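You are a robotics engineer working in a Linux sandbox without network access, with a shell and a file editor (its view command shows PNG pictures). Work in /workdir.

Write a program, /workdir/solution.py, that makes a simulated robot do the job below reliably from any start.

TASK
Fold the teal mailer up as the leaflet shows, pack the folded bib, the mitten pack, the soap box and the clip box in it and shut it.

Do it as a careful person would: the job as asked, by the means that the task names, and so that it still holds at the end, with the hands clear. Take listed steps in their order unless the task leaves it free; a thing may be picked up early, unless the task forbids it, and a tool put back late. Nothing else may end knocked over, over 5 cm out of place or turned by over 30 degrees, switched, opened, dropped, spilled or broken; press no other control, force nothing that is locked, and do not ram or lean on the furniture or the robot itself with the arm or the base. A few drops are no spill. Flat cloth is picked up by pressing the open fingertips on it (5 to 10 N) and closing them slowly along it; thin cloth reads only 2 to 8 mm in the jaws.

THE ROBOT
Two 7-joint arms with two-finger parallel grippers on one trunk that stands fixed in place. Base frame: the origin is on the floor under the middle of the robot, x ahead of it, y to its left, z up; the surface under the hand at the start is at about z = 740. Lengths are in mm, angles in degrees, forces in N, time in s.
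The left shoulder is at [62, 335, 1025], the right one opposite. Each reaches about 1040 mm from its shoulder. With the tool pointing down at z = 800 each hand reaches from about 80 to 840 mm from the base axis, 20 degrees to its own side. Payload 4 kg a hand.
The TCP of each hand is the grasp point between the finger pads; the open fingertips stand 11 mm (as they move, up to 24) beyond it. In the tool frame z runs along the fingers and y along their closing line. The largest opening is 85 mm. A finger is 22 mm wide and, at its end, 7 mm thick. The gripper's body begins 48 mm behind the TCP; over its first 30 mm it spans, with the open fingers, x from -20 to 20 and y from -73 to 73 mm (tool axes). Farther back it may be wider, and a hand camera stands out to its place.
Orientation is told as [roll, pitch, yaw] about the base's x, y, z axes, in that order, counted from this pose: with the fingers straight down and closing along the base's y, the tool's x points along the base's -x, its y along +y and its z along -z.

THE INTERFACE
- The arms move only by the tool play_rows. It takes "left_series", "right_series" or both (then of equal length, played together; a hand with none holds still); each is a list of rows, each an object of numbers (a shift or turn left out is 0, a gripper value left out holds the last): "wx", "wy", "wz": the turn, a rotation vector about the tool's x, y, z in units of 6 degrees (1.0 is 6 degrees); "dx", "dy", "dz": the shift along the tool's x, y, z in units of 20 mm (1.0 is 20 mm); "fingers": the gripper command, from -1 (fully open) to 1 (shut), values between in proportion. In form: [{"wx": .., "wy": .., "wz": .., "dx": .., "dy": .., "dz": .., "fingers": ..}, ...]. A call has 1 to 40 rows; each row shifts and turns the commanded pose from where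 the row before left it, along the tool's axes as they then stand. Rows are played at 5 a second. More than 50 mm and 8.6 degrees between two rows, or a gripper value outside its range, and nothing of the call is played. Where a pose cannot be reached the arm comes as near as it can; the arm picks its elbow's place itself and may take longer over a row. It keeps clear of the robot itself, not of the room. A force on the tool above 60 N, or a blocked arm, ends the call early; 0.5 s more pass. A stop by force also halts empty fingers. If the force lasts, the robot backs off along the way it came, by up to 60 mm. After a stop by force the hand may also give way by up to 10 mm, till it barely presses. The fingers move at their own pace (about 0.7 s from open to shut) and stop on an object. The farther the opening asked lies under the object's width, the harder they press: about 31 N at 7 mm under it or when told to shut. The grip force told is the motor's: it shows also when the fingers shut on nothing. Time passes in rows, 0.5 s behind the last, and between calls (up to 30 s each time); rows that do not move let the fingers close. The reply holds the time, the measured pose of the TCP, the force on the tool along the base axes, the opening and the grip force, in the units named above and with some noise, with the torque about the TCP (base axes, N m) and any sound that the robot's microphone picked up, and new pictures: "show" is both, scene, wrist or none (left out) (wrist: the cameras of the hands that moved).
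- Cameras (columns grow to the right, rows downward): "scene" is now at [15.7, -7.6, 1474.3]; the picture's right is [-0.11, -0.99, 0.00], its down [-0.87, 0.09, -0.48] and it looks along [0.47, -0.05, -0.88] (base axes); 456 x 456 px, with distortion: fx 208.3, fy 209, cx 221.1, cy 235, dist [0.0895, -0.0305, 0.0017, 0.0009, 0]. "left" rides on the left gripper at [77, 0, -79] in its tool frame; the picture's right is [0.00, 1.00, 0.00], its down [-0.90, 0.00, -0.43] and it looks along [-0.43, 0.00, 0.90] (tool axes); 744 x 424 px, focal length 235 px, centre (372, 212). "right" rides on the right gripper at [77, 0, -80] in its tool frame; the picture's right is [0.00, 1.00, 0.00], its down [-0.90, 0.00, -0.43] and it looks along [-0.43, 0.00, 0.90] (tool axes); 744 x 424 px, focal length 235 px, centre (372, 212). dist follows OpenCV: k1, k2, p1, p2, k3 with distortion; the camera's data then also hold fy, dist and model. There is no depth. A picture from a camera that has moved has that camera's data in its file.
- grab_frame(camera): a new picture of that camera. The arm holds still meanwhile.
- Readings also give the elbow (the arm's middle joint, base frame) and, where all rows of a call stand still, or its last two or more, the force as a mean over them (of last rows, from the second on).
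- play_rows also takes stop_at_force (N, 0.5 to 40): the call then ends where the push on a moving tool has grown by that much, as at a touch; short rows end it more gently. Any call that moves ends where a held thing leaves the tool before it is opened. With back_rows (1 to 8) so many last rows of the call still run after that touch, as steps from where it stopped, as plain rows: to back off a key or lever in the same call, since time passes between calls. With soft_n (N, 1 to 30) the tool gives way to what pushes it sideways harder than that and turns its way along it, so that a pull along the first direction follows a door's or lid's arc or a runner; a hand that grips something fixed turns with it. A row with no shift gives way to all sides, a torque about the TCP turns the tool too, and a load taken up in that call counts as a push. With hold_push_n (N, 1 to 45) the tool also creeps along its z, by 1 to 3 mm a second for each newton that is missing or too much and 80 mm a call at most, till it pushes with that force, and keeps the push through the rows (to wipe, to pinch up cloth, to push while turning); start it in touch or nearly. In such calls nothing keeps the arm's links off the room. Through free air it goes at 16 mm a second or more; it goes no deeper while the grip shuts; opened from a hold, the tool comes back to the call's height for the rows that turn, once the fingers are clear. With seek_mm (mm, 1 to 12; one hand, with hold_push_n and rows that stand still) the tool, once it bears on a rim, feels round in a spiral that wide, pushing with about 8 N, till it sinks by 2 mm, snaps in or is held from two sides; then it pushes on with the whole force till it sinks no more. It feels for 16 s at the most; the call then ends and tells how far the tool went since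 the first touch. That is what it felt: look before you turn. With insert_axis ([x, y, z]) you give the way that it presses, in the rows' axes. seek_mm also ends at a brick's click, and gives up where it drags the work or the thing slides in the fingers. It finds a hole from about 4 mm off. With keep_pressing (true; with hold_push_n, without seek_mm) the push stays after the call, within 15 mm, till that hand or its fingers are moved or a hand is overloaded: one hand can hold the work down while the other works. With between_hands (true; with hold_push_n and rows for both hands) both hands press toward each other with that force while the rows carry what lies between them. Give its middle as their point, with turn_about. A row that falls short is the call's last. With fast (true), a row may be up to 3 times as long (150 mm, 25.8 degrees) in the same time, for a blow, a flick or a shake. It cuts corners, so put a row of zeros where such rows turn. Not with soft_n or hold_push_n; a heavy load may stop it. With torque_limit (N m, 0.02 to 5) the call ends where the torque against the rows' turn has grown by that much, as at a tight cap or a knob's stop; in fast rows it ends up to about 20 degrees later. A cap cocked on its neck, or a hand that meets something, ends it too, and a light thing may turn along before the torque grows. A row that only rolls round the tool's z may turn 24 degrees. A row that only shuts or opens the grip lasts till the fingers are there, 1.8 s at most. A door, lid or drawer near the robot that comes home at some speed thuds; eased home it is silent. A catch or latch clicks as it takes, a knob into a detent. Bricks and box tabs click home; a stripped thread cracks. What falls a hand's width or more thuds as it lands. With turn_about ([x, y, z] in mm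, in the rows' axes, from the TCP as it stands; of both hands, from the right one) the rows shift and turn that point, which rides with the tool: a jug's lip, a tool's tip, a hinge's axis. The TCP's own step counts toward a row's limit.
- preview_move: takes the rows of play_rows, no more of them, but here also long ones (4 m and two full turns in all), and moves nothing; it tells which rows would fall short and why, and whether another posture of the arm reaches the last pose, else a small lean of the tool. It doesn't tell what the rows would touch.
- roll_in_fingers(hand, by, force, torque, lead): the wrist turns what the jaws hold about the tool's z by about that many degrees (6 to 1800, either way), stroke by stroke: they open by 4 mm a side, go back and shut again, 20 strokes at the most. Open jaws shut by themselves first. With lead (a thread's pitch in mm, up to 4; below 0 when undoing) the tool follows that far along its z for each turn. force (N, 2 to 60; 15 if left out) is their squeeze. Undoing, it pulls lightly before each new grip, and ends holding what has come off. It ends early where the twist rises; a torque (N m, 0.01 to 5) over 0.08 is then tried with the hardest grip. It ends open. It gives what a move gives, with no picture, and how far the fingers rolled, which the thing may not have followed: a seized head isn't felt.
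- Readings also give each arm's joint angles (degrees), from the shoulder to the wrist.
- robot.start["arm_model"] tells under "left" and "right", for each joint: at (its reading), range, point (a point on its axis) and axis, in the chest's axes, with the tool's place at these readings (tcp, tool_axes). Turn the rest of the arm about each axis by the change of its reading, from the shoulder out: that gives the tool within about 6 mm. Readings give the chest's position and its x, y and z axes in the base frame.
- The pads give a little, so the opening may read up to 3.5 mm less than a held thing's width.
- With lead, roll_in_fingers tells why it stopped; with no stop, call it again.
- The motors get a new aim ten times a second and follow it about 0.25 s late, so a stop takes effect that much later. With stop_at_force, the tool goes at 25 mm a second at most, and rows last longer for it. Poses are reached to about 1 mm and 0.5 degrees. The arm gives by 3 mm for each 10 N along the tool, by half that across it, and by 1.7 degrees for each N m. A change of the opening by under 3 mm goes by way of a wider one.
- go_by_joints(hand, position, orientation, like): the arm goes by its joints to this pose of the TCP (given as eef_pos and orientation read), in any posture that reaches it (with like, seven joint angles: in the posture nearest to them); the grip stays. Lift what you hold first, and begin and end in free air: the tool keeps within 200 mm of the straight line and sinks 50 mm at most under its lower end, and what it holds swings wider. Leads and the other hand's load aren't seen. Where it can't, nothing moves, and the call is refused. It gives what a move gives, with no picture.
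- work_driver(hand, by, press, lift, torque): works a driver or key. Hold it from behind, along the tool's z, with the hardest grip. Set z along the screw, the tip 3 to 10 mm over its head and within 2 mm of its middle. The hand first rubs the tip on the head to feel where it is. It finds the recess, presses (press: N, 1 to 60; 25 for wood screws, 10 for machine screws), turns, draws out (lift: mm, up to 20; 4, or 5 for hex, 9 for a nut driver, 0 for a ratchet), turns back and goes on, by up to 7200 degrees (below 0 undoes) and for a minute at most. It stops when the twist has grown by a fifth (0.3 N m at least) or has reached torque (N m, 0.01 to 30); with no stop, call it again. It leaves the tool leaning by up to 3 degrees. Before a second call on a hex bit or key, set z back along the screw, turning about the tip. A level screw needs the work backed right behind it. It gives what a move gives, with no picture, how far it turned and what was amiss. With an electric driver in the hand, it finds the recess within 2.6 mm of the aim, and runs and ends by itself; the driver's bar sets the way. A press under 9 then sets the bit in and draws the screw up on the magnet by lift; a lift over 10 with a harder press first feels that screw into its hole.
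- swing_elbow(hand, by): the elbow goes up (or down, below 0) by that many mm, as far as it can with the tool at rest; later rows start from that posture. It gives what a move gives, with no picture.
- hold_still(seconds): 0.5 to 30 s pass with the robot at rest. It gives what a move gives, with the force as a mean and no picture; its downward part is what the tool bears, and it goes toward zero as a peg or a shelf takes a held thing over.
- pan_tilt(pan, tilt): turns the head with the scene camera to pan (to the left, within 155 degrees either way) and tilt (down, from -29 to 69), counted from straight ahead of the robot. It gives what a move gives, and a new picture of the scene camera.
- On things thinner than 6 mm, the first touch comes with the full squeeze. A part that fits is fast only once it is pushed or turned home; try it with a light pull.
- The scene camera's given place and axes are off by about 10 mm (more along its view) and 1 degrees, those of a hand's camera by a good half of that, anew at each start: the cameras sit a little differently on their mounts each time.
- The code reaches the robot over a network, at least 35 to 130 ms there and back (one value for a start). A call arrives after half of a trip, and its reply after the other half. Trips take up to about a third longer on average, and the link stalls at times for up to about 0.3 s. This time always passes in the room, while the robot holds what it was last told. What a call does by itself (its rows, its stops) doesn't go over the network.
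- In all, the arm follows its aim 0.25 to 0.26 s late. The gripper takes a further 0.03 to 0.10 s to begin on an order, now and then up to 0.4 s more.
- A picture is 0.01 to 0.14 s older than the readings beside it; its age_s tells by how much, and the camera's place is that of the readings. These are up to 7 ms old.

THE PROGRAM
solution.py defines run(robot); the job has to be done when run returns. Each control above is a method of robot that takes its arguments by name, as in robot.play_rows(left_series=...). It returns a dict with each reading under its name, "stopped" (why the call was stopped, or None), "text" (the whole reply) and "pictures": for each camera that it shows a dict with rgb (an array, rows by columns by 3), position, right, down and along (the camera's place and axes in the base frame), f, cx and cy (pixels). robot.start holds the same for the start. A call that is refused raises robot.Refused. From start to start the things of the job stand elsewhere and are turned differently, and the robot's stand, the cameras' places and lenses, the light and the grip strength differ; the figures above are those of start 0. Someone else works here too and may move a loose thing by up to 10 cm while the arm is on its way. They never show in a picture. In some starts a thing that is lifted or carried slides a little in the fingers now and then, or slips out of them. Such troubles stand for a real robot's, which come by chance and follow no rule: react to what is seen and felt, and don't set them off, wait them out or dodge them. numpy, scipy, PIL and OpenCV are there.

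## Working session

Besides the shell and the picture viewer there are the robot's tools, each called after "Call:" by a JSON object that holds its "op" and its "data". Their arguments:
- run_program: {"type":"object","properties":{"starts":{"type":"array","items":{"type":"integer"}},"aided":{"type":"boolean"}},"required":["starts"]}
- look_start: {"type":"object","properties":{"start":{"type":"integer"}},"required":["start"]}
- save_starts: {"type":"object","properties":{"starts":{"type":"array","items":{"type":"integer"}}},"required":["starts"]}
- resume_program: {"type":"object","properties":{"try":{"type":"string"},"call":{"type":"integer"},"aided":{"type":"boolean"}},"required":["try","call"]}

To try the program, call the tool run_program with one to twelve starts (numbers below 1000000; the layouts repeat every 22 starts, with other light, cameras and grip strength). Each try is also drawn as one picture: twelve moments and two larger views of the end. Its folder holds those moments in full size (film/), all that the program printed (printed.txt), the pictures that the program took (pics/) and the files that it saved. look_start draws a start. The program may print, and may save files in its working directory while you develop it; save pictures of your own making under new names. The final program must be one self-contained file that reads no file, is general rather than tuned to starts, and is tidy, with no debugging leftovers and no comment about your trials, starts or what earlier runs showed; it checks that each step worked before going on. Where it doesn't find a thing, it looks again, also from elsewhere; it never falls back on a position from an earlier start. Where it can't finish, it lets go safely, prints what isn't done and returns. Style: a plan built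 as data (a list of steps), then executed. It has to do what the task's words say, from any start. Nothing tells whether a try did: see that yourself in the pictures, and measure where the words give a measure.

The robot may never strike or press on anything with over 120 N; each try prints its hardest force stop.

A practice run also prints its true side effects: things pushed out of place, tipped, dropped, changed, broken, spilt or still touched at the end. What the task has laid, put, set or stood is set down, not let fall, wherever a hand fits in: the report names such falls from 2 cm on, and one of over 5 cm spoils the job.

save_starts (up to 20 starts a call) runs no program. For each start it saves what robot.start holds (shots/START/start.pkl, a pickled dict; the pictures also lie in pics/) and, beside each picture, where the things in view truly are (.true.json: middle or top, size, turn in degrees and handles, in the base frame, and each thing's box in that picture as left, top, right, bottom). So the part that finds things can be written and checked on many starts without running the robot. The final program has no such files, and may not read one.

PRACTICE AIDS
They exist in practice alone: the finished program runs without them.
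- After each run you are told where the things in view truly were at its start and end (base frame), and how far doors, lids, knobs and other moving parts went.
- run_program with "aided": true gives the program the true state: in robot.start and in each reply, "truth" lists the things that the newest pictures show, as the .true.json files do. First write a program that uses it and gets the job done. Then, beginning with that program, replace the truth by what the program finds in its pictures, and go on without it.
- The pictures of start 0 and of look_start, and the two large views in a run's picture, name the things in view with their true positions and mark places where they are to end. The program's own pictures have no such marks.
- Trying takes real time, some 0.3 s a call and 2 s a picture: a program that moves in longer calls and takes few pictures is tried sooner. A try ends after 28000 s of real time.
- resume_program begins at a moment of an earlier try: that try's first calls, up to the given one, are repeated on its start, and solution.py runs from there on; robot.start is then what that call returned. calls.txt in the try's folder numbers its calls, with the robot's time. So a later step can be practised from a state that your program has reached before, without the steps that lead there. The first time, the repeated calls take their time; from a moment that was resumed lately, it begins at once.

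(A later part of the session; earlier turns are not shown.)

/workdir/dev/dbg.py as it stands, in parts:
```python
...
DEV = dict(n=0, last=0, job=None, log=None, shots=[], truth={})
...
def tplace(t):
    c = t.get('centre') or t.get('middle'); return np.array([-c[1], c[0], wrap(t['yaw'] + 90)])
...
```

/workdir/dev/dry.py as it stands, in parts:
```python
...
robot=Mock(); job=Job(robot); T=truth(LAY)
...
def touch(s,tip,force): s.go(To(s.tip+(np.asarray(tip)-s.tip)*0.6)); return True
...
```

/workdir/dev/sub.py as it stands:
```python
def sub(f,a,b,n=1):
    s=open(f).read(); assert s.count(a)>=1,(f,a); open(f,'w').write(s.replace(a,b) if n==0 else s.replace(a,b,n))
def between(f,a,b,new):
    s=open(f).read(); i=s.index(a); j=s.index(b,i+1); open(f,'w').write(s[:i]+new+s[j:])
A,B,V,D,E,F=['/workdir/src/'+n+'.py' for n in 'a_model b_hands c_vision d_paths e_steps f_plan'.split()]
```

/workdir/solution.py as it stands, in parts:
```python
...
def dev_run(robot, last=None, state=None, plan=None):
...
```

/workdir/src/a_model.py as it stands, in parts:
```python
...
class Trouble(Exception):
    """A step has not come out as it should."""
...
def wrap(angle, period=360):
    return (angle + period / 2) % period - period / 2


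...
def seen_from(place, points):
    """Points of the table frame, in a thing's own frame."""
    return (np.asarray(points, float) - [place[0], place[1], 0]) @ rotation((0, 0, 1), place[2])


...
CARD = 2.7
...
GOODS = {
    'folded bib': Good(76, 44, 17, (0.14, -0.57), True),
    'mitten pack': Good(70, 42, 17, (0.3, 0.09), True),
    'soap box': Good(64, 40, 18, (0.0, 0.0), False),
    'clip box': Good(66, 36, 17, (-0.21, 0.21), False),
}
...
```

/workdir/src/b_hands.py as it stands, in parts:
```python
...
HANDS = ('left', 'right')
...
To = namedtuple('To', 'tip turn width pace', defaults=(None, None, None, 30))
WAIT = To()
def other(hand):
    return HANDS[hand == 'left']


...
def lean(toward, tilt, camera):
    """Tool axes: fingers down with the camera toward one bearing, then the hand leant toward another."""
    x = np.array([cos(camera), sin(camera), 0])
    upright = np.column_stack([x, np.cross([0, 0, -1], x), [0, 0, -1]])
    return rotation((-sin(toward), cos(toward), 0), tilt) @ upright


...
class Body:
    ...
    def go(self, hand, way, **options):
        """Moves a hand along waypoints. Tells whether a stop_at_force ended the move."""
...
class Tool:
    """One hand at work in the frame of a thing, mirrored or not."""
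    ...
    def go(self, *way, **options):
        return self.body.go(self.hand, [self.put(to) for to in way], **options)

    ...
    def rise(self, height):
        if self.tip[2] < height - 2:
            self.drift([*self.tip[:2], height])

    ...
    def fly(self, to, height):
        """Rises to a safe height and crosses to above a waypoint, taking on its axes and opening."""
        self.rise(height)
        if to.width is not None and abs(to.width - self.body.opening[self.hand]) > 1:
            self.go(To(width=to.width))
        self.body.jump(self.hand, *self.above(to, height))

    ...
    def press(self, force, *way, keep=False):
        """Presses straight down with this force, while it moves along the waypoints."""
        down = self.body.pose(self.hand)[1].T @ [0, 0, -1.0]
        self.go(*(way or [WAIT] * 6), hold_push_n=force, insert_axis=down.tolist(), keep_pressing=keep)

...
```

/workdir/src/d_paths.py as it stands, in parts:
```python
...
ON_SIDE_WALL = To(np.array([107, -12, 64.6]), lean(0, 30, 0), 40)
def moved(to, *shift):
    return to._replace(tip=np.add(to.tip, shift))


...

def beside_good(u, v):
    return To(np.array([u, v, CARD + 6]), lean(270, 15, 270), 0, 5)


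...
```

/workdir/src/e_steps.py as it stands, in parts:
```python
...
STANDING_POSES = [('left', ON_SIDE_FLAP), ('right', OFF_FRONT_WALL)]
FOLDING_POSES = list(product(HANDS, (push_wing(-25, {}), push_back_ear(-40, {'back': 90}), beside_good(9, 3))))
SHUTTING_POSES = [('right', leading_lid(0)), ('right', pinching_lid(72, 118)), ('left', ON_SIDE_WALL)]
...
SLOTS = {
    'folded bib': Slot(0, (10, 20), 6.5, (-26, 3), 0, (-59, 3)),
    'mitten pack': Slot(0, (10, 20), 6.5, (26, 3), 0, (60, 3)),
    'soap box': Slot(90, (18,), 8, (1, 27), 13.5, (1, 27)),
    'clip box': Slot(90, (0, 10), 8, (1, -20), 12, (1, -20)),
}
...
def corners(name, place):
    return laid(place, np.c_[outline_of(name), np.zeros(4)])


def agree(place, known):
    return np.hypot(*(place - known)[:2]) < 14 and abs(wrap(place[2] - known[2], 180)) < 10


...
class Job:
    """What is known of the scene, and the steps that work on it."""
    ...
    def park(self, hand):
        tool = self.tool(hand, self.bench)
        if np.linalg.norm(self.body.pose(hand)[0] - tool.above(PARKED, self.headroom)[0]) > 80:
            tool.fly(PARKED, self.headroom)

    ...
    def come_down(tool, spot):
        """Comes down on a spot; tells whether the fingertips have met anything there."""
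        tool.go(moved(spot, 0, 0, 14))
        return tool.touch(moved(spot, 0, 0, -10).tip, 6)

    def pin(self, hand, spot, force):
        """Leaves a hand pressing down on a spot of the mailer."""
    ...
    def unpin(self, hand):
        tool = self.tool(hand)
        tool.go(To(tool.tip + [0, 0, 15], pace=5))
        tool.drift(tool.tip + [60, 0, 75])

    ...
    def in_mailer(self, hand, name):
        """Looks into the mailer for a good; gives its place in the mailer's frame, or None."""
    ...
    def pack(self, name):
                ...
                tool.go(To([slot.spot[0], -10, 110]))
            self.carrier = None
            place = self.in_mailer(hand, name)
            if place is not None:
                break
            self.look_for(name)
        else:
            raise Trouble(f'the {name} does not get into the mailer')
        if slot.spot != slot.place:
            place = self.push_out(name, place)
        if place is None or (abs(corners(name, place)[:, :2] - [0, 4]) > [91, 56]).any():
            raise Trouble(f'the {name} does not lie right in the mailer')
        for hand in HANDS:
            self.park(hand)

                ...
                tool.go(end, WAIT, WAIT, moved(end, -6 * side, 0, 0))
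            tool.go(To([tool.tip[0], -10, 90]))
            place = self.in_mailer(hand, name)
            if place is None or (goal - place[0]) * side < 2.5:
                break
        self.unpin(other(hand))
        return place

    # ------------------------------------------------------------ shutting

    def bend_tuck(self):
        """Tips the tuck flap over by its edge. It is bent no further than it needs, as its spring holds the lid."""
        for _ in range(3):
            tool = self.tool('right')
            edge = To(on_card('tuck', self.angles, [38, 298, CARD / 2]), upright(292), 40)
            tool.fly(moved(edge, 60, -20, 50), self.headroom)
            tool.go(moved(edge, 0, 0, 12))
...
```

```bash
cd /workdir; cat <<'P' | dev/mk.sh
def run(robot):
    DEV['log'] = open('log.txt', 'w')
    job = Job(robot); body = job.body
    def where(name):
        for cam in ('left', 'scene'):
            T = {t['name']: t for t in robot.grab_frame(camera=cam)['truth']}
            if name in T:
                p = tplace(T[name]); return np.r_[p[:2], wrap(p[2] - 90, 180)]
    for name in ('mitten pack', 'folded bib'):
        w = GOODS[name].width / 2
        P = where(name); side = 1; first = True
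        for tilt, z, yaw, dv in [(15, 6, 0, 0), (15, 6, -4, 0), (15, 7, -4, 0), (15, 4.5, -4, 0), (10, 4.5, 0, 0), (10, 6, 0, 0), (10, 3.5, 0, 0), (10, 4.5, 0, -5), (10, 4.5, 0, 5), (15, 11, 0, 0), (15, 12.5, 0, 0), (10, 11, 0, -5), (10, 11, 0, 5), (10, 9.5, 0, 0)]:
            tool = Tool(body, 'left', P, mirrored=side < 0)
            start = To(np.array([-w - 17, dv, z]), lean(270, tilt, 270 + yaw), 0, 5)
            if first: tool.fly(start, 150); first = False
            tool.go(moved(start, 0, 0, 40)._replace(pace=30), start, moved(start, 40, 0, 0), WAIT, WAIT)
            tip = tool.tip
            tool.go(moved(start, 34, 0, 0), moved(start, 34, 0, 60)._replace(pace=30))
            Q = where(name); q = seen_from(P, [*Q[:2], 0])
            print(name[:3], (tilt, z, yaw, dv), f'z {tip[2]:.1f} off {side*q[0]-w-tip[0]:.1f} nominal {side*q[0]-23:.1f} dv {q[1]:.1f} rot {side*wrap(Q[2]-P[2],180):.1f}')
            P = Q; side = -side
        for force, width in [(3, 0), (5, 0), (4, 20), (8, 0)]:
            tool = Tool(body, 'left', P, mirrored=side < 0)
            top = To(np.array([-8, 0, GOODS[name].height + 2]), lean(270, 10, 270), width, 5)
            tool.go(moved(top, 0, 0, 30)._replace(pace=30), moved(top, 0, 0, 8))
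            t = tool.touch(moved(top, 0, 0, -8).tip, 3); z = tool.tip[2]
            tool.press(force, WAIT, WAIT, To(tool.tip + [-15, 0, 0], pace=3), WAIT, WAIT); F = tool.force
            tool.go(To(tool.tip + [0, 0, 10], pace=4), To(tool.tip + [0, 0, 50]))
            Q = where(name); q = seen_from(P, [*Q[:2], 0])
            print(name[:3], 'drag', force, width, t, round(z, 1), F, f'du {side*q[0]:.1f} dv {q[1]:.1f} rot {side*wrap(Q[2]-P[2],180):.1f}')
            P = Q; side = -side
        tool.rise(200)
P
```

```text
(no output)
```

Call:
{"op": "run_program", "data": {"starts": [13], "aided": true}}

```text
start 13: the program ran to its end; ended at 283 s after 141 calls; force stops 0; side effects: none; picture: runs/084_start13/film.png
truly, at the start (base frame, mm): teal mailer middle [498.0, -16.0, 741.0], turned -69.0 degrees; folded bib middle [511.0, 327.0, 748.0], turned 178.0 degrees; teal mailer inside top [502.0, -14.0, 743.0], turned -69.0 degrees; mitten pack middle [690.0, 302.0, 748.0], turned -34.0 degrees; soap box middle [555.0, -378.0, 749.0], turned -69.0 degrees; clip box middle [734.0, -165.0, 748.0], turned -105.0 degrees; teal mailer left inner wall middle [425.0, 175.0, 741.0], turned to 0.0 degrees (shut 90.0, open 0.0); teal mailer left wall top middle [437.0, 143.0, 741.0], turned to 0.0 degrees (shut 90.0, open 0.0); teal mailer left back ear middle [537.0, 135.0, 741.0], turned to 0.0 degrees (shut 90.0, open 0.0); teal mailer left outer wall middle [450.0, 110.0, 741.0], turned to -0.0 degrees (shut 90.0, open 0.0); teal mailer left lid wing middle [628.0, 158.0, 741.0], turned to 0.0 degrees (shut 90.0, open 0.0); teal mailer right front ear middle [459.0, -167.0, 741.0], turned to -0.0 degrees (shut 90.0, open 0.0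); teal mailer front wall middle [413.0, -49.0, 741.0], turned to 0.0 degrees (shut 90.0, open 0.0); teal mailer left front ear middle [368.0, 70.0, 741.0], turned to -0.0 degrees (shut 90.0, open 0.0); teal mailer right outer wall middle [547.0, -142.0, 741.0], turned to -0.0 degrees (shut 90.0, open 0.0); teal mailer right wall top middle [559.0, -174.0, 741.0], turned to 0.0 degrees (shut 90.0, open 0.0)
truly, at the end (base frame, mm): teal mailer middle [498.0, -16.0, 741.0], turned -69.0 degrees; folded bib middle [525.0, 330.0, 748.0], turned 162.0 degrees; teal mailer inside top [502.0, -14.0, 743.0], turned -69.0 degrees; mitten pack middle [701.0, 290.0, 748.0], turned -49.0 degrees; soap box middle [555.0, -378.0, 749.0], turned -69.0 degrees; clip box middle [734.0, -165.0, 748.0], turned -105.0 degrees; teal mailer left inner wall middle [425.0, 175.0, 741.0], turned to 0.0 degrees (shut 90.0, open 0.0); teal mailer left back ear middle [537.0, 135.0, 741.0], turned to 0.0 degrees (shut 90.0, open 0.0); teal mailer left wall top middle [437.0, 143.0, 741.0], turned to 0.0 degrees (shut 90.0, open 0.0); teal mailer left lid wing middle [628.0, 158.0, 741.0], turned to 0.0 degrees (shut 90.0, open 0.0); teal mailer left outer wall middle [450.0, 110.0, 741.0], turned to -0.0 degrees (shut 90.0, open 0.0); teal mailer right front ear middle [459.0, -167.0, 741.0], turned to -0.0 degrees (shut 90.0, open 0.0); teal mailer front wall middle [413.0, -49.0, 741.0], turned to 0.0 degrees (shut 90.0, open 0.0); teal mailer right outer wall middle [547.0, -142.0, 741.0], turned to -0.0 degrees (shut 90.0, open 0.0); teal mailer right wall top middle [559.0, -174.0, 741.0], turned to 0.0 degrees (shut 90.0, open 0.0); teal mailer right inner wall middle [572.0, -206.0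, 741.0], turned to 0.0 degrees (shut 90.0, open 0.0)
truly, parts that move: teal mailer left inner wall turns from 90 (shut) to 0 (open) degrees: 0 at the start, 0 to 0 on the way, 0 at the end; teal mailer left wall top turns from 90 (shut) to 0 (open) degrees: 0 at the start, 0 to 0 on the way, 0 at the end; teal mailer left back ear turns from 90 (shut) to 0 (open) degrees: 0 at the start, 0 to 0 on the way, 0 at the end; teal mailer left outer wall turns from 90 (shut) to 0 (open) degrees: -0 at the start, -0 to -0 on the way, -0 at the end; teal mailer left lid wing turns from 90 (shut) to 0 (open) degrees: 0 at the start, 0 to 0 on the way, 0 at the end; teal mailer right front ear turns from 90 (shut) to 0 (open) degrees: -0 at the start, -0 to -0 on the way, -0 at the end; teal mailer front wall turns from 90 (shut) to 0 (open) degrees: 0 at the start, 0 to 0 on the way, 0 at the end; teal mailer left front ear turns from 90 (shut) to 0 (open) degrees: -0 at the start, -0 to -0 on the way, -0 at the end
mit (15, 6, 0, 0) z 6.2 off 12.4 nominal 12.8 dv 2.4 rot 5.0
mit (15, 6, -4, 0) z 7.1 off 13.0 nominal 12.4 dv -0.2 rot 1.0
mit (15, 7, -4, 0) z 7.3 off 11.7 nominal 11.3 dv 2.5 rot 3.0
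mit (15, 4.5, -4, 0) z 4.8 off 13.2 nominal 12.3 dv 1.1 rot 1.0
mit (10, 4.5, 0, 0) z 5.7 off 12.9 nominal 13.2 dv 0.0 rot 0.0
mit (10, 6, 0, 0) z 7.5 off 11.6 nominal 11.1 dv 2.3 rot 4.0
mit (10, 3.5, 0, 0) z 3.3 off 12.7 nominal 12.0 dv 0.6 rot -1.0
mit (10, 4.5, 0, -5) z 3.7 off 12.8 nominal 13.6 dv 1.3 rot 3.0
mit (10, 4.5, 0, 5) z 3.6 off 12.8 nominal 12.2 dv 0.9 rot -1.0
mit (15, 11, 0, 0) z 10.9 off 9.8 nominal 10.0 dv 3.9 rot 8.0
mit (15, 12.5, 0, 0) z 12.7 off 6.1 nominal 5.3 dv -0.0 rot 0.0
mit (10, 11, 0, -5) z 12.1 off 6.0 nominal 5.3 dv 0.0 rot -0.0
mit (10, 11, 0, 5) z 12.3 off 6.2 nominal 6.7 dv -0.0 rot 0.0
mit (10, 9.5, 0, 0) z 8.6 off 11.9 nominal 10.9 dv 2.8 rot 4.0
mit drag 3 0 True 18.5 [ 1.2 -0.8  4.1] du -10.6 dv -0.0 rot 0.0
mit drag 5 0 True 18.3 [ 1.  -1.6  5.3] du -15.5 dv 1.1 rot -0.0
mit drag 4 20 True 18.6 [3.  0.6 4.4] du -12.8 dv 0.5 rot 0.0
mit drag 8 0 True 18.3 [ 3.6 -0.8  8.1] du -12.7 dv 0.9 rot -0.0
fol (15, 6, 0, 0) z 6.0 off 12.0 nominal 12.0 dv 0.2 rot 4.0
fol (15, 6, -4, 0) z 6.4 off 12.9 nominal 13.0 dv 1.3 rot 1.0
fol (15, 7, -4, 0) z 7.7 off 11.8 nominal 11.0 dv 1.4 rot 2.0
fol (15, 4.5, -4, 0) z 5.3 off 13.1 nominal 14.0 dv 0.9 rot 1.0
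fol (10, 4.5, 0, 0) z 5.4 off 13.0 nominal 13.0 dv -0.3 rot -1.0
fol (10, 6, 0, 0) z 7.3 off 12.0 nominal 13.0 dv 2.6 rot 4.0
fol (10, 3.5, 0, 0) z 3.2 off 12.9 nominal 13.1 dv -0.1 rot -1.0
fol (10, 4.5, 0, -5) z 4.3 off 12.8 nominal 12.1 dv 0.6 rot 2.0
fol (10, 4.5, 0, 5) z 4.4 off 12.7 nominal 13.2 dv -0.2 rot -1.0
fol (15, 11, 0, 0) z 11.0 off 10.3 nominal 9.7 dv 4.0 rot 7.0
fol (15, 12.5, 0, 0) z 12.9 off 5.9 nominal 5.9 dv -0.0 rot 0.0
fol (10, 11, 0, -5) z 12.1 off 6.0 nominal 4.9 dv 0.3 rot -0.0
fol (10, 11, 0, 5) z 12.2 off 5.7 nominal 5.9 dv -0.0 rot 0.0
fol (10, 9.5, 0, 0) z 9.3 off 10.8 nominal 10.5 dv 2.0 rot 4.0
fol drag 3 0 True 18.4 [ 1.2 -1.1  5.4] du -9.5 dv 0.1 rot 0.0
fol drag 5 0 True 18.5 [2.7 0.6 4.4] du -9.2 dv 0.9 rot -0.0
fol drag 4 20 True 18.7 [0.7 0.4 4.6] du -13.0 dv 1.0 rot 0.0
fol drag 8 0 True 18.8 [ 3.3 -0.9  7.4] du -11.4 dv 0.5 rot -0.0
```

```bash
cd /workdir; cat > /tmp/e.py <<'P'
exec(open('dev/sub.py').read())
sub(D,'''def beside_good(u, v):
    return To(np.array([u, v, CARD + 6]), lean(270, 15, 270), 0, 5)
''','''def in_tray(u, v, height=13.5):
    """Shut fingertips in the open mailer, clear of its walls and lid; so high, only a flat pad meets a good's side."""
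    return To(np.array([np.clip(u, -55, 55), np.clip(v, -24, 12), CARD + height]), lean(270, 10, 270), 0, 5)
''')
sub(E,"beside_good(9, 3)","in_tray(9, 3)")
sub(E,"(-26, 3), 0, (-59, 3))","(-26, 2), 0, (-59, 2))")
sub(E,"(26, 3), 0, (60, 3))","(26, 2), 0, (60, 2))")
sub(E,"(1, 27), 13.5, (1, 27)","(2, 27), 13.5, (2, 27)")
sub(E,"(1, -20), 12, (1, -20)","(2, -20), 12, (2, -20)")
sub(E,"def agree(place, known):",'''def under_flaps(name, place):
    """Whether a good at this place in the mailer lies where a wing or the tuck flap comes down."""
    us, vs, _ = corners(name, place).T
    return abs(us).max() > 85 or vs.min() < -50


def agree(place, known):''')
between(E,"        if slot.spot != slot.place:\n","    # ------------------------------------------------------------ shutting",'''        if slot.spot != slot.place or under_flaps(name, place):
            self.arrange(name, place)
        for hand in HANDS:
            self.park(hand)

    def arrange(self, name, place):
        """Brings a good in the mailer to its place, while the other hand holds the mailer down."""
        slot = SLOTS[name]
        side, hand = np.sign(slot.place[0] - slot.spot[0]), HANDS[slot.place[0] > 0]
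        self.park(hand)
        self.pin(other(hand), ON_SIDE_WALL, 10)
        for attempt in range(7):
            tool = Tool(self.body, hand, self.place)
            if under_flaps(name, place):
                self.draw_in(tool, name, place)
            elif attempt < 4 and (slot.place[0] - place[0]) * side > 3:
                self.push_out(tool, name, place, side)
            else:
                self.unpin(other(hand))
                return
            tool.go(To(tool.tip + [0, 0, 10], pace=5), To([np.clip(tool.tip[0], -30, 30), -10, 90]))
            place = self.in_mailer(hand, name)
            if place is None:
                break
        raise Trouble(f'the {name} does not lie right in the mailer')

    def push_out(self, tool, name, place, side):
        """Pushes a good out toward a side wall, which also sets it square."""
        start = in_tray(side * (min(side * corners(name, place)[:, 0]) - 13), place[1])
        end = in_tray(SLOTS[name].place[0] - side * (GOODS[name].width / 2 + 6), place[1])
        tool.fly(moved(start, 0, -30, 0), self.headroom)
        tool.go(moved(start, 0, 0, 60)._replace(pace=30))
        if not tool.go(start, stop_at_force=5):
            tool.go(end, WAIT, WAIT, moved(end, -6 * side, 0, 0))

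    def draw_in(self, tool, name, place):
        """Drags a good by its top toward its place; one that lies askew, farther in."""
        limit = 81 - np.ptp(corners(name, place)[:, 0]) / 2
        shift = np.clip(SLOTS[name].place, -limit, limit) - place[:2]
        top = in_tray(*place[:2], GOODS[name].height + 2)
        tool.fly(moved(top, 0, -30, 0), self.headroom)
        tool.go(moved(top, 0, 0, 60)._replace(pace=30))
        if self.come_down(tool, top):
            tool.press(5, WAIT, WAIT, in_tray(*top.tip[:2] + 1.3 * shift, tool.tip[2] - CARD)._replace(pace=3),
                       WAIT, WAIT)

''')
P
python /tmp/e.py; awk 'length>120' src/*.py; grep -n beside_good src/*.py dev/dry.py; sed -n 1,200p dev/dry.py | cut -c1-200
```

```text
"""kinematic dry run: python dev/dry.py LAYOUT"""
exec(open('/workdir/dev/replay.py').read())
LAY=int(sys.argv[1]); st=pickle.load(open(f'/workdir/shots/{LAY}/start.pkl','rb')); st.setdefault('arm_model',ARM_MODEL)
class Mock:
    class Refused(Exception): pass
    def __init__(s):
        s.start=st; s.r={k:v for k,v in st.items() if k!='pictures'}; s.r['text']=''
        s.arms={h:Arm(st['arm_model'][h],np.array(st['chest position'])) for h in HANDS}
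        s.q={h:np.array(st[h+'_joint angles'],float) for h in HANDS}; s.notes=[]; s.low=[]
        s.p={h:(np.array(st[h+'_eef_pos'],float),Rotation.from_euler('xyz',st[h+'_orientation'],degrees=True).as_matrix()@TOOL_AT_REST) for h in HANDS}
    def track(s,h,p,R):
        a=s.arms[h]; q=s.q[h]
        for _ in range(25):
            e,J=a._miss(q,p,R)
            if abs(e).max()<3e-4: break
            free=np.ones(7)
            for _ in range(3):
                Jf=J*free; d=np.degrees(Jf.T@np.linalg.solve(Jf@Jf.T+1e-3*np.eye(6),e))
                free=free*~(((q+d)>a.range[:,1])|((q+d)<a.range[:,0]))
            q=np.clip(q+d*min(1,15/max(abs(d).max(),1e-9)),*a.range.T)
        s.q[h]=q; s.p[h]=(p,R); d=np.linalg.norm(p-WRIST*R[:,2]-a.shoulder)
        lim=[f'j{i+1}={q[i]:.0f}' for i in range(7) if min(q[i]-a.range[i,0],a.range[i,1]-q[i])<3]
        err=np.linalg.norm(e[:3])*300+np.degrees(np.linalg.norm(e[3:]))
        if d>722 or d<255 or err>1.5 or lim: s.notes.append((h,round(d),round(err),tuple(lim),((p-[0,0,740])@TABLE_AXES).round().tolist()))
        s.r[h+'_eef_pos']=p.tolist(); s.r[h+'_orientation']=Rotation.from_matrix(R@TOOL_AT_REST).as_euler('xyz',degrees=True).tolist(); s.r[h+'_joint angles']=q.tolist()
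        w=[s.p[k][0]-np.outer([0,100,200,300],s.p[k][1][:,2]) for k in HANDS]; gap=np.linalg.norm(w[0][:,None]-w[1],axis=-1).min()
        if gap<135: s.notes.append(('GAP',round(gap)))
    def play_rows(s,**k):
        for h in HANDS:
            for row in k.get(h+'_series',[]):
                p,R=s.p[h]; g=lambda *n:np.array([row.get(x,0) for x in n])
                s.track(h,p+R@g('dx','dy','dz')*20,R@Rotation.from_rotvec(g('wx','wy','wz')*6,degrees=True).as_matrix())
                if 'fingers' in row: s.r[h+'_width']=(1-row['fingers'])*42.5
                p,R=s.p[h]; w=s.r[h+'_width']; tip=p+R[:,2]*finger_reach(w); parts=gripper_parts(w)
                fing=np.array([(x,y,0) for x in(-11,11) for y in(-w/2-7,w/2+7)])
                lo=[(tip+q@R.T)[:,2].min()-job.body.origin[2] for q in [fing]+parts[:2]+[np.vstack([parts[i] for i in(3,4,6,7)])]]
                if (lo[0]<4.5 or min(lo[1:])<8) and 'hold_push_n' not in k: s.low.append(np.round(lo,1).tolist())
        s.flush('rows'); return dict(s.r)
    def go_by_joints(s,hand,position,orientation,like):
        s.q[hand]=np.array(like); s.track(hand,np.array(position),Rotation.from_euler('xyz',orientation,degrees=True).as_matrix()@TOOL_AT_REST); s.flush('jump'); return dict(s.r)
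    def hold_still(s,seconds): return dict(s.r)
    def flush(s,what):
        if s.notes:
            fr=[f.name for f in traceback.extract_stack()[:-2] if f.name not in('go','call','<module>','jump')]
            print('   ',what,'/'.join(fr[-3:]),len(s.notes),s.notes[0],s.notes[-1] if len(s.notes)>1 else '')
        if s.low: print('    LOW','/'.join([f.name for f in traceback.extract_stack()[:-2] if f.name not in('go','call','<module>','jump')][-2:]),len(s.low),np.min(s.low,0))
        s.notes=[]; s.low=[]
robot=Mock(); job=Job(robot); T=truth(LAY)
job.place=tplace(T['teal mailer']); job.goods={n:tplace(T[n]) if n in T else np.array([693,205,130.]) for n in GOODS}
job.edge=np.array([264,402.3,-45]) if LAY==3 else np.array([job.place[0],float(sys.argv[2]),0])
e=seen_from(job.edge,TABLE_GRID); job.bare=(e[...,1]>0)&(e[...,1]<560)&(e[...,0]>(-375 if LAY==3 else -520))&(e[...,0]<600)&~((abs(e[...,0])<200)&(e[...,1]>440))
if LAY==3: job.bare=pickle.load(open('/workdir/dev/bare3.pkl','rb'))
View=lambda *a:None
def fitted(s,views,place,expected): s.angles={**s.angles,**expected}; return True
Job.fitted=fitted; Job.holds=lambda s,g:True
Card.fit=lambda s,v,p,a,*x,**k:(p,a); Card.support=lambda *a:np.ones(99)
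def touch(s,tip,force): s.go(To(s.tip+(np.asarray(tip)-s.tip)*0.6)); return True
Tool.touch=touch
def grip(s,width=0):
    s.go(To(width=width)); return 9 if traceback.extract_stack()[-2].name=='seat_tabs' else width or 3
Tool.grip=grip
st_=Job.seat_tabs; Job.seat_tabs=staticmethod(lambda t:st_(t) or True)
def find_good(views,name,frame,reach,floor=0):
    if floor:
        sl=SLOTS[name]; spot=sl.place if 'push_out' in [f.name for f in traceback.extract_stack()] else sl.spot
        return np.r_[laid(job.place,[*spot,0])[:2],job.place[2]+90-sl.jaws],1
    return job.goods[name],1
for i,(what,step,*a) in list(enumerate(PLAN))[1:]:
    print(i,what,job.place.round(),*( [job.station,job.home,job.goods] if i==2 else []))
    if i in(14,): job.angles['back']=80
    if i==16: job.angles['back']=80
    step(job,*a)
job.clear_hands()
```

```bash
cd /workdir; sed -i "s/'push_out' in/'arrange' in/" dev/dry.py; python dev/dry.py 3 | sed -n '/^18/,/^22/p' | cut -c1-200
cat <<'P' | dev/mk.sh
def run(robot):
    if int(abs(robot.start['left_eef_pos'][0]) * 10) % 3 == 0:
        print('overshoot test')
        push, done = Job.push_out, set()
        def over(self, tool, name, place, side):
            slot = SLOTS[name]
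            if name not in done: SLOTS[name] = slot._replace(place=(slot.place[0] + 9 * side, slot.place[1]))
            done.add(name); push(self, tool, name, place, side); SLOTS[name] = slot
        Job.push_out = over
    dev_run(robot)
P
python -c "
import runpy; runpy.run_path('solution.py')"
```

```text
18 pack the folded bib [260. 531.  -0.]
    rows pack/arrange/push_out 5 ('left', 725, 0, (), [251.0, 510.0, 153.0]) ('GAP', 111)
    rows pack/arrange/push_out 24 ('left', 738, 2, ('j4=3',), [269.0, 529.0, 95.0]) ('GAP', 118)
    rows pack/arrange/push_out 5 ('left', 728, 0, (), [264.0, 529.0, 40.0]) ('GAP', 132)
19 pack the mitten pack [260. 531.  -0.]
    LOW set_aside/pick 1 [ 3.5 30.8 14.1  7.6]
    LOW pick/grip 1 [ 3.5 35.1 18.4  7.6]
    LOW set_aside/set_down 2 [ 3.5 35.1 18.4  7.6]
    LOW set_aside/set_down 4 [ 3.5 32.7 16.   7.6]
    rows fly/rise/drift 2 ('right', 505, 0, ('j7=-173',), [286.0, 517.0, 279.0]) ('right', 524, 0, ('j7=-174',), [286.0, 517.0, 309.0])
    rows in_mailer/view/fly 2 ('right', 522, 0, ('j7=-174',), [286.0, 518.0, 305.0]) ('right', 519, 0, ('j7=-174',), [286.0, 519.0, 299.0])
    rows pack/arrange/push_out 3 ('GAP', 130) ('GAP', 112)
    rows pack/arrange/push_out 12 ('GAP', 111) ('GAP', 119)
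    rows pack/arrange/push_out 3 ('GAP', 123) ('GAP', 132)
20 pack the soap box [260. 531.  -0.]
    rows pack 5 ('right', 382, 0, ('j7=-173',), [329.0, 518.0, 109.0]) ('right', 419, 0, ('j7=-173',), [262.0, 552.0, 101.0])
    rows pack 2 ('right', 397, 0, ('j7=-173',), [262.0, 528.0, 104.0]) ('right', 392, 0, ('j7=-174',), [262.0, 516.0, 124.0])
    rows fly/rise/drift 6 ('right', 403, 0, ('j7=-175',), [262.0, 516.0, 154.0]) ('right', 483, 0, ('j7=-175',), [262.0, 516.0, 303.0])
    rows in_mailer/view/fly 1 ('right', 482, 0, ('j7=-174',), [262.0, 517.0, 299.0]) 
21 pack the clip box [260. 531.  -0.]
22 hold the front wall [260. 531.  -0.]
```

Call:
{"op": "run_program", "data": {"starts": [97,103,104,105,106,108,109,110,111,112,114,179], "aided": true}}

```text
start 97: the program ran to its end; ended at 1348 s after 485 calls; force stops 0; side effects: gift mailer left side is still touched; gift mailer left roll is still touched; picture: runs/085_start97/film.png
truly, at the start (base frame, mm): teal mailer middle [573.0, 102.0, 741.0], turned -76.0 degrees; folded bib middle [653.0, 400.0, 748.0], turned 82.0 degrees; teal mailer inside top [576.0, 103.0, 743.0], turned -76.0 degrees; mitten pack middle [759.0, 367.0, 748.0], turned -27.0 degrees; soap box middle [555.0, -213.0, 749.0], turned -55.0 degrees; clip box middle [758.0, -184.0, 748.0], turned 171.0 degrees; teal mailer right front ear middle [516.0, -43.0, 741.0], turned to -0.0 degrees (shut 90.0, open 0.0); teal mailer right inner wall middle [623.0, -95.0, 741.0], turned to 0.0 degrees (shut 90.0, open 0.0); teal mailer left inner wall middle [522.0, 300.0, 741.0], turned to 0.0 degrees (shut 90.0, open 0.0); teal mailer right wall top middle [615.0, -62.0, 741.0], turned to 0.0 degrees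 (shut 90.0, open 0.0); teal mailer left wall top middle [530.0, 267.0, 741.0], turned to 0.0 degrees (shut 90.0, open 0.0); teal mailer right outer wall middle [606.0, -28.0, 741.0], turned to -0.0 degrees (shut 90.0, open 0.0); teal mailer left back ear middle [629.0, 248.0, 741.0], turned to 0.0 degrees (shut 90.0, open 0.0); teal mailer left outer wall middle [539.0, 233.0, 741.0], turned to -0.0 degrees (shut 90.0, open 0.0); teal mailer left lid wing middle [721.0, 260.0, 741.0], turned to 0.0 degrees (shut 90.0, open 0.0); teal mailer left front ear middle [453.0, 202.0, 741.0], turned to -0.0 degrees (shut 90.0, open 0.0)
truly, at the end (base frame, mm): teal mailer middle [514.0, -7.0, 741.0], turned -91.0 degrees; folded bib middle [521.0, 49.0, 751.0], turned -4.0 degrees; teal mailer inside top [518.0, -7.0, 743.0], turned -91.0 degrees; mitten pack middle [517.0, -80.0, 751.0], turned -1.0 degrees; soap box middle [580.0, -339.0, 749.0], turned 180.0 degrees; clip box middle [758.0, -184.0, 748.0], turned 171.0 degrees; teal mailer left wall top middle [515.0, 93.0, 804.0], turned to 90.4 degrees (shut 90.0, open 0.0); teal mailer left outer wall middle [516.0, 96.0, 773.0], turned to 89.8 degrees (shut 90.0, open 0.0); teal mailer left inner wall middle [515.0, 89.0, 773.0], turned to 89.0 degrees (shut 90.0, open 0.0); teal mailer left front ear middle [481.0, 94.0, 773.0], turned to 89.6 degrees (shut 90.0, open 0.0); teal mailer left lid wing middle [582.0, 107.0, 864.0], turned to 0.1 degrees (shut 90.0, open 0.0); teal mailer tuck flap middle [584.0, -8.0, 950.0], turned to 0.5 degrees (shut 90.0, open 0.0); teal mailer front wall middle [452.0, -6.0, 773.0], turned to 88.0 degrees (shut 90.0, open 0.0); teal mailer lid middle [580.0, -8.0, 863.0],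 turned to 0.3 degrees (shut 90.0, open 0.0); teal mailer back wall middle [576.0, -8.0, 773.0], turned to 87.1 degrees (shut 90.0, open 0.0); teal mailer right wall top middle [512.0, -107.0, 805.0], turned to 90.3 degrees (shut 90.0, open 0.0)
truly, parts that move: teal mailer right front ear turns from 90 (shut) to 0 (open) degrees: -0 at the start, -0 to 155.4 on the way, 89.5 at the end; teal mailer right inner wall turns from 90 (shut) to 0 (open) degrees: 0 at the start, 0 to 109.2 on the way, 89 at the end; teal mailer left inner wall turns from 90 (shut) to 0 (open) degrees: 0 at the start, 0 to 109.3 on the way, 89 at the end; teal mailer right wall top turns from 90 (shut) to 0 (open) degrees: 0 at the start, 0 to 99.2 on the way, 90.3 at the end; teal mailer left wall top turns from 90 (shut) to 0 (open) degrees: 0 at the start, -0.5 to 99.2 on the way, 90.4 at the end; teal mailer right outer wall turns from 90 (shut) to 0 (open) degrees: -0 at the start, -0 to 90.4 on the way, 89.5 at the end; teal mailer left back ear turns from 90 (shut) to 0 (open) degrees: 0 at the start, -37.8 to 143.5 on the way, 89.6 at the end; teal mailer left outer wall turns from 90 (shut) to 0 (open) degrees: -0 at the start, -0.4 to 90.3 on the way, 89.8 at the end
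overshoot test
19 pack the mitten pack TROUBLE the mitten pack does not lie right in the mailer

start 103: the program ran to its end; ended at 1566 s after 550 calls; force stops 0; side effects: none; picture: runs/085_start103/film.png
truly, at the start (base frame, mm): teal mailer middle [599.0, -8.0, 741.0], turned -79.0 degrees; folded bib middle [540.0, 315.0, 748.0], turned -66.0 degrees; teal mailer inside top [603.0, -7.0, 743.0], turned -79.0 degrees; mitten pack middle [716.0, 288.0, 748.0], turned 34.0 degrees; soap box middle [568.0, -337.0, 749.0], turned -130.0 degrees; clip box middle [762.0, -401.0, 748.0], turned -69.0 degrees; teal mailer right front ear middle [533.0, -149.0, 741.0], turned to -0.0 degrees (shut 90.0, open 0.0); teal mailer right wall top middle [630.0, -175.0, 741.0], turned to 0.0 degrees (shut 90.0, open 0.0); teal mailer right inner wall middle [636.0, -209.0, 741.0], turned to 0.0 degrees (shut 90.0, open 0.0); teal mailer right outer wall middle [623.0, -141.0, 741.0], turned to -0.0 degrees (shut 90.0, open 0.0); teal mailer front wall middle [509.0, -25.0, 741.0], turned to 0.0 degrees (shut 90.0, open 0.0); teal mailer left front ear middle [486.0, 100.0, 741.0], turned to -0.0 degrees (shut 90.0, open 0.0); teal mailer right back ear middle [711.0, -116.0, 741.0], turned to 0.0 degrees (shut 90.0, open 0.0); teal mailer left inner wall middle [561.0, 193.0, 741.0], turned to 0.0 degrees (shut 90.0, open 0.0); teal mailer left wall top middle [568.0, 159.0, 741.0], turned to 0.0 degrees (shut 90.0, open 0.0); teal mailer left outer wall middle [574.0, 125.0, 741.0], turned to -0.0 degrees (shut 90.0, open 0.0)
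truly, at the end (base frame, mm): teal mailer middle [539.0, -26.0, 741.0], turned -89.0 degrees; folded bib middle [543.0, 32.0, 751.0], turned -178.0 degrees; teal mailer inside top [543.0, -26.0, 743.0], turned -89.0 degrees; mitten pack middle [546.0, -86.0, 751.0], turned 3.0 degrees; soap box middle [566.0, -27.0, 752.0], turned -89.0 degrees; clip box middle [520.0, -27.0, 751.0], turned -89.0 degrees; teal mailer left wall top middle [536.0, 74.0, 805.0], turned to 88.7 degrees (shut 90.0, open 0.0); teal mailer right wall top middle [541.0, -126.0, 805.0], turned to 89.1 degrees (shut 90.0, open 0.0); teal mailer left outer wall middle [536.0, 77.0, 773.0], turned to 89.6 degrees (shut 90.0, open 0.0); teal mailer right outer wall middle [541.0, -130.0, 773.0], turned to 89.6 degrees (shut 90.0, open 0.0); teal mailer left lid wing middle [537.0, 64.0, 779.0], turned to 94.9 degrees (shut 90.0, open 0.0); teal mailer right lid wing middle [541.0, -117.0, 779.0], turned to 93.4 degrees (shut 90.0, open 0.0); teal mailer right inner wall middle [541.0, -123.0, 774.0], turned to 90.3 degrees (shut 90.0, open 0.0); teal mailer right front ear middle [506.0, -127.0, 773.0], turned to 89.5 degrees (shut 90.0, open 0.0); teal mailer lid middle [539.0, -26.0, 802.0], turned to 90.9 degrees (shut 90.0, open 0.0); teal mailer front wall middle [477.0, -28.0, 773.0], turned to 87.7 degrees (shut 90.0, open 0.0)
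truly, parts that move: teal mailer right front ear turns from 90 (shut) to 0 (open) degrees: -0 at the start, -0 to 152.2 on the way, 89.5 at the end; teal mailer right wall top turns from 90 (shut) to 0 (open) degrees: 0 at the start, 0 to 99.5 on the way, 89.1 at the end; teal mailer right inner wall turns from 90 (shut) to 0 (open) degrees: 0 at the start, 0 to 109.8 on the way, 90.3 at the end; teal mailer right outer wall turns from 90 (shut) to 0 (open) degrees: -0 at the start, -0 to 90.3 on the way, 89.6 at the end; teal mailer front wall turns from 90 (shut) to 0 (open) degrees: 0 at the start, 0 to 89.7 on the way, 87.7 at the end; teal mailer left front ear turns from 90 (shut) to 0 (open) degrees: -0 at the start, -0 to 150.2 on the way, 89.5 at the end; teal mailer right back ear turns from 90 (shut) to 0 (open) degrees: 0 at the start, -38.9 to 151.2 on the way, 89.5 at the end; teal mailer left inner wall turns from 90 (shut) to 0 (open) degrees: 0 at the start, 0 to 110.2 on the way, 90.6 at the end
overshoot test
done 1774s

start 104: the program ran to its end; ended at 1460 s after 496 calls; force stops 0; side effects: none; picture: runs/085_start104/film.png
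truly, at the start (base frame, mm): teal mailer middle [532.0, -49.0, 741.0], turned -89.0 degrees; folded bib middle [453.0, 278.0, 748.0], turned 110.0 degrees; teal mailer inside top [536.0, -49.0, 743.0], turned -89.0 degrees; mitten pack middle [686.0, 250.0, 748.0], turned 176.0 degrees; soap box middle [661.0, -301.0, 749.0], turned -147.0 degrees; clip box middle [618.0, -448.0, 748.0], turned -106.0 degrees; teal mailer left wall top middle [530.0, 121.0, 741.0], turned to 0.0 degrees (shut 90.0, open 0.0); teal mailer left inner wall middle [530.0, 155.0, 741.0], turned to 0.0 degrees (shut 90.0, open 0.0); teal mailer left outer wall middle [531.0, 86.0, 741.0], turned to -0.0 degrees (shut 90.0, open 0.0); teal mailer left front ear middle [440.0, 77.0, 741.0], turned to -0.0 degrees (shut 90.0, open 0.0); teal mailer left back ear middle [621.0, 79.0, 741.0], turned to 0.0 degrees (shut 90.0, open 0.0); teal mailer right inner wall middle [534.0, -253.0, 741.0], turned to 0.0 degrees (shut 90.0, open 0.0); teal mailer right wall top middle [534.0, -219.0, 741.0], turned to 0.0 degrees (shut 90.0, open 0.0); teal mailer right front ear middle [443.0, -177.0, 741.0], turned to -0.0 degrees (shut 90.0, open 0.0); teal mailer right outer wall middle [534.0, -184.0, 741.0], turned to -0.0 degrees (shut 90.0, open 0.0); teal mailer left lid wing middle [714.0, 68.0, 741.0], turned to 0.0 degrees (shut 90.0, open 0.0)
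truly, at the end (base frame, mm): teal mailer middle [515.0, -11.0, 741.0], turned -93.0 degrees; folded bib middle [523.0, 50.0, 751.0], turned -3.0 degrees; teal mailer inside top [519.0, -12.0, 743.0], turned -93.0 degrees; mitten pack middle [516.0, -69.0, 751.0], turned 177.0 degrees; soap box middle [543.0, -15.0, 752.0], turned -90.0 degrees; clip box middle [500.0, -11.0, 751.0], turned 86.0 degrees; teal mailer right wall top middle [509.0, -111.0, 804.0], turned to 92.0 degrees (shut 90.0, open 0.0); teal mailer left wall top middle [521.0, 89.0, 805.0], turned to 89.7 degrees (shut 90.0, open 0.0); teal mailer right outer wall middle [509.0, -115.0, 773.0], turned to 89.6 degrees (shut 90.0, open 0.0); teal mailer left outer wall middle [521.0, 92.0, 773.0], turned to 89.6 degrees (shut 90.0, open 0.0); teal mailer right lid wing middle [510.0, -102.0, 779.0], turned to 94.0 degrees (shut 90.0, open 0.0); teal mailer right inner wall middle [510.0, -108.0, 773.0], turned to 87.4 degrees (shut 90.0, open 0.0); teal mailer left lid wing middle [521.0, 78.0, 779.0], turned to 94.9 degrees (shut 90.0, open 0.0); teal mailer right front ear middle [475.0, -109.0, 772.0], turned to 89.5 degrees (shut 90.0, open 0.0); teal mailer lid middle [515.0, -11.0, 802.0], turned to 91.0 degrees (shut 90.0, open 0.0); teal mailer back wall middle [575.0, -15.0, 773.0], turned to 91.2 degrees (shut 90.0, open 0.0)
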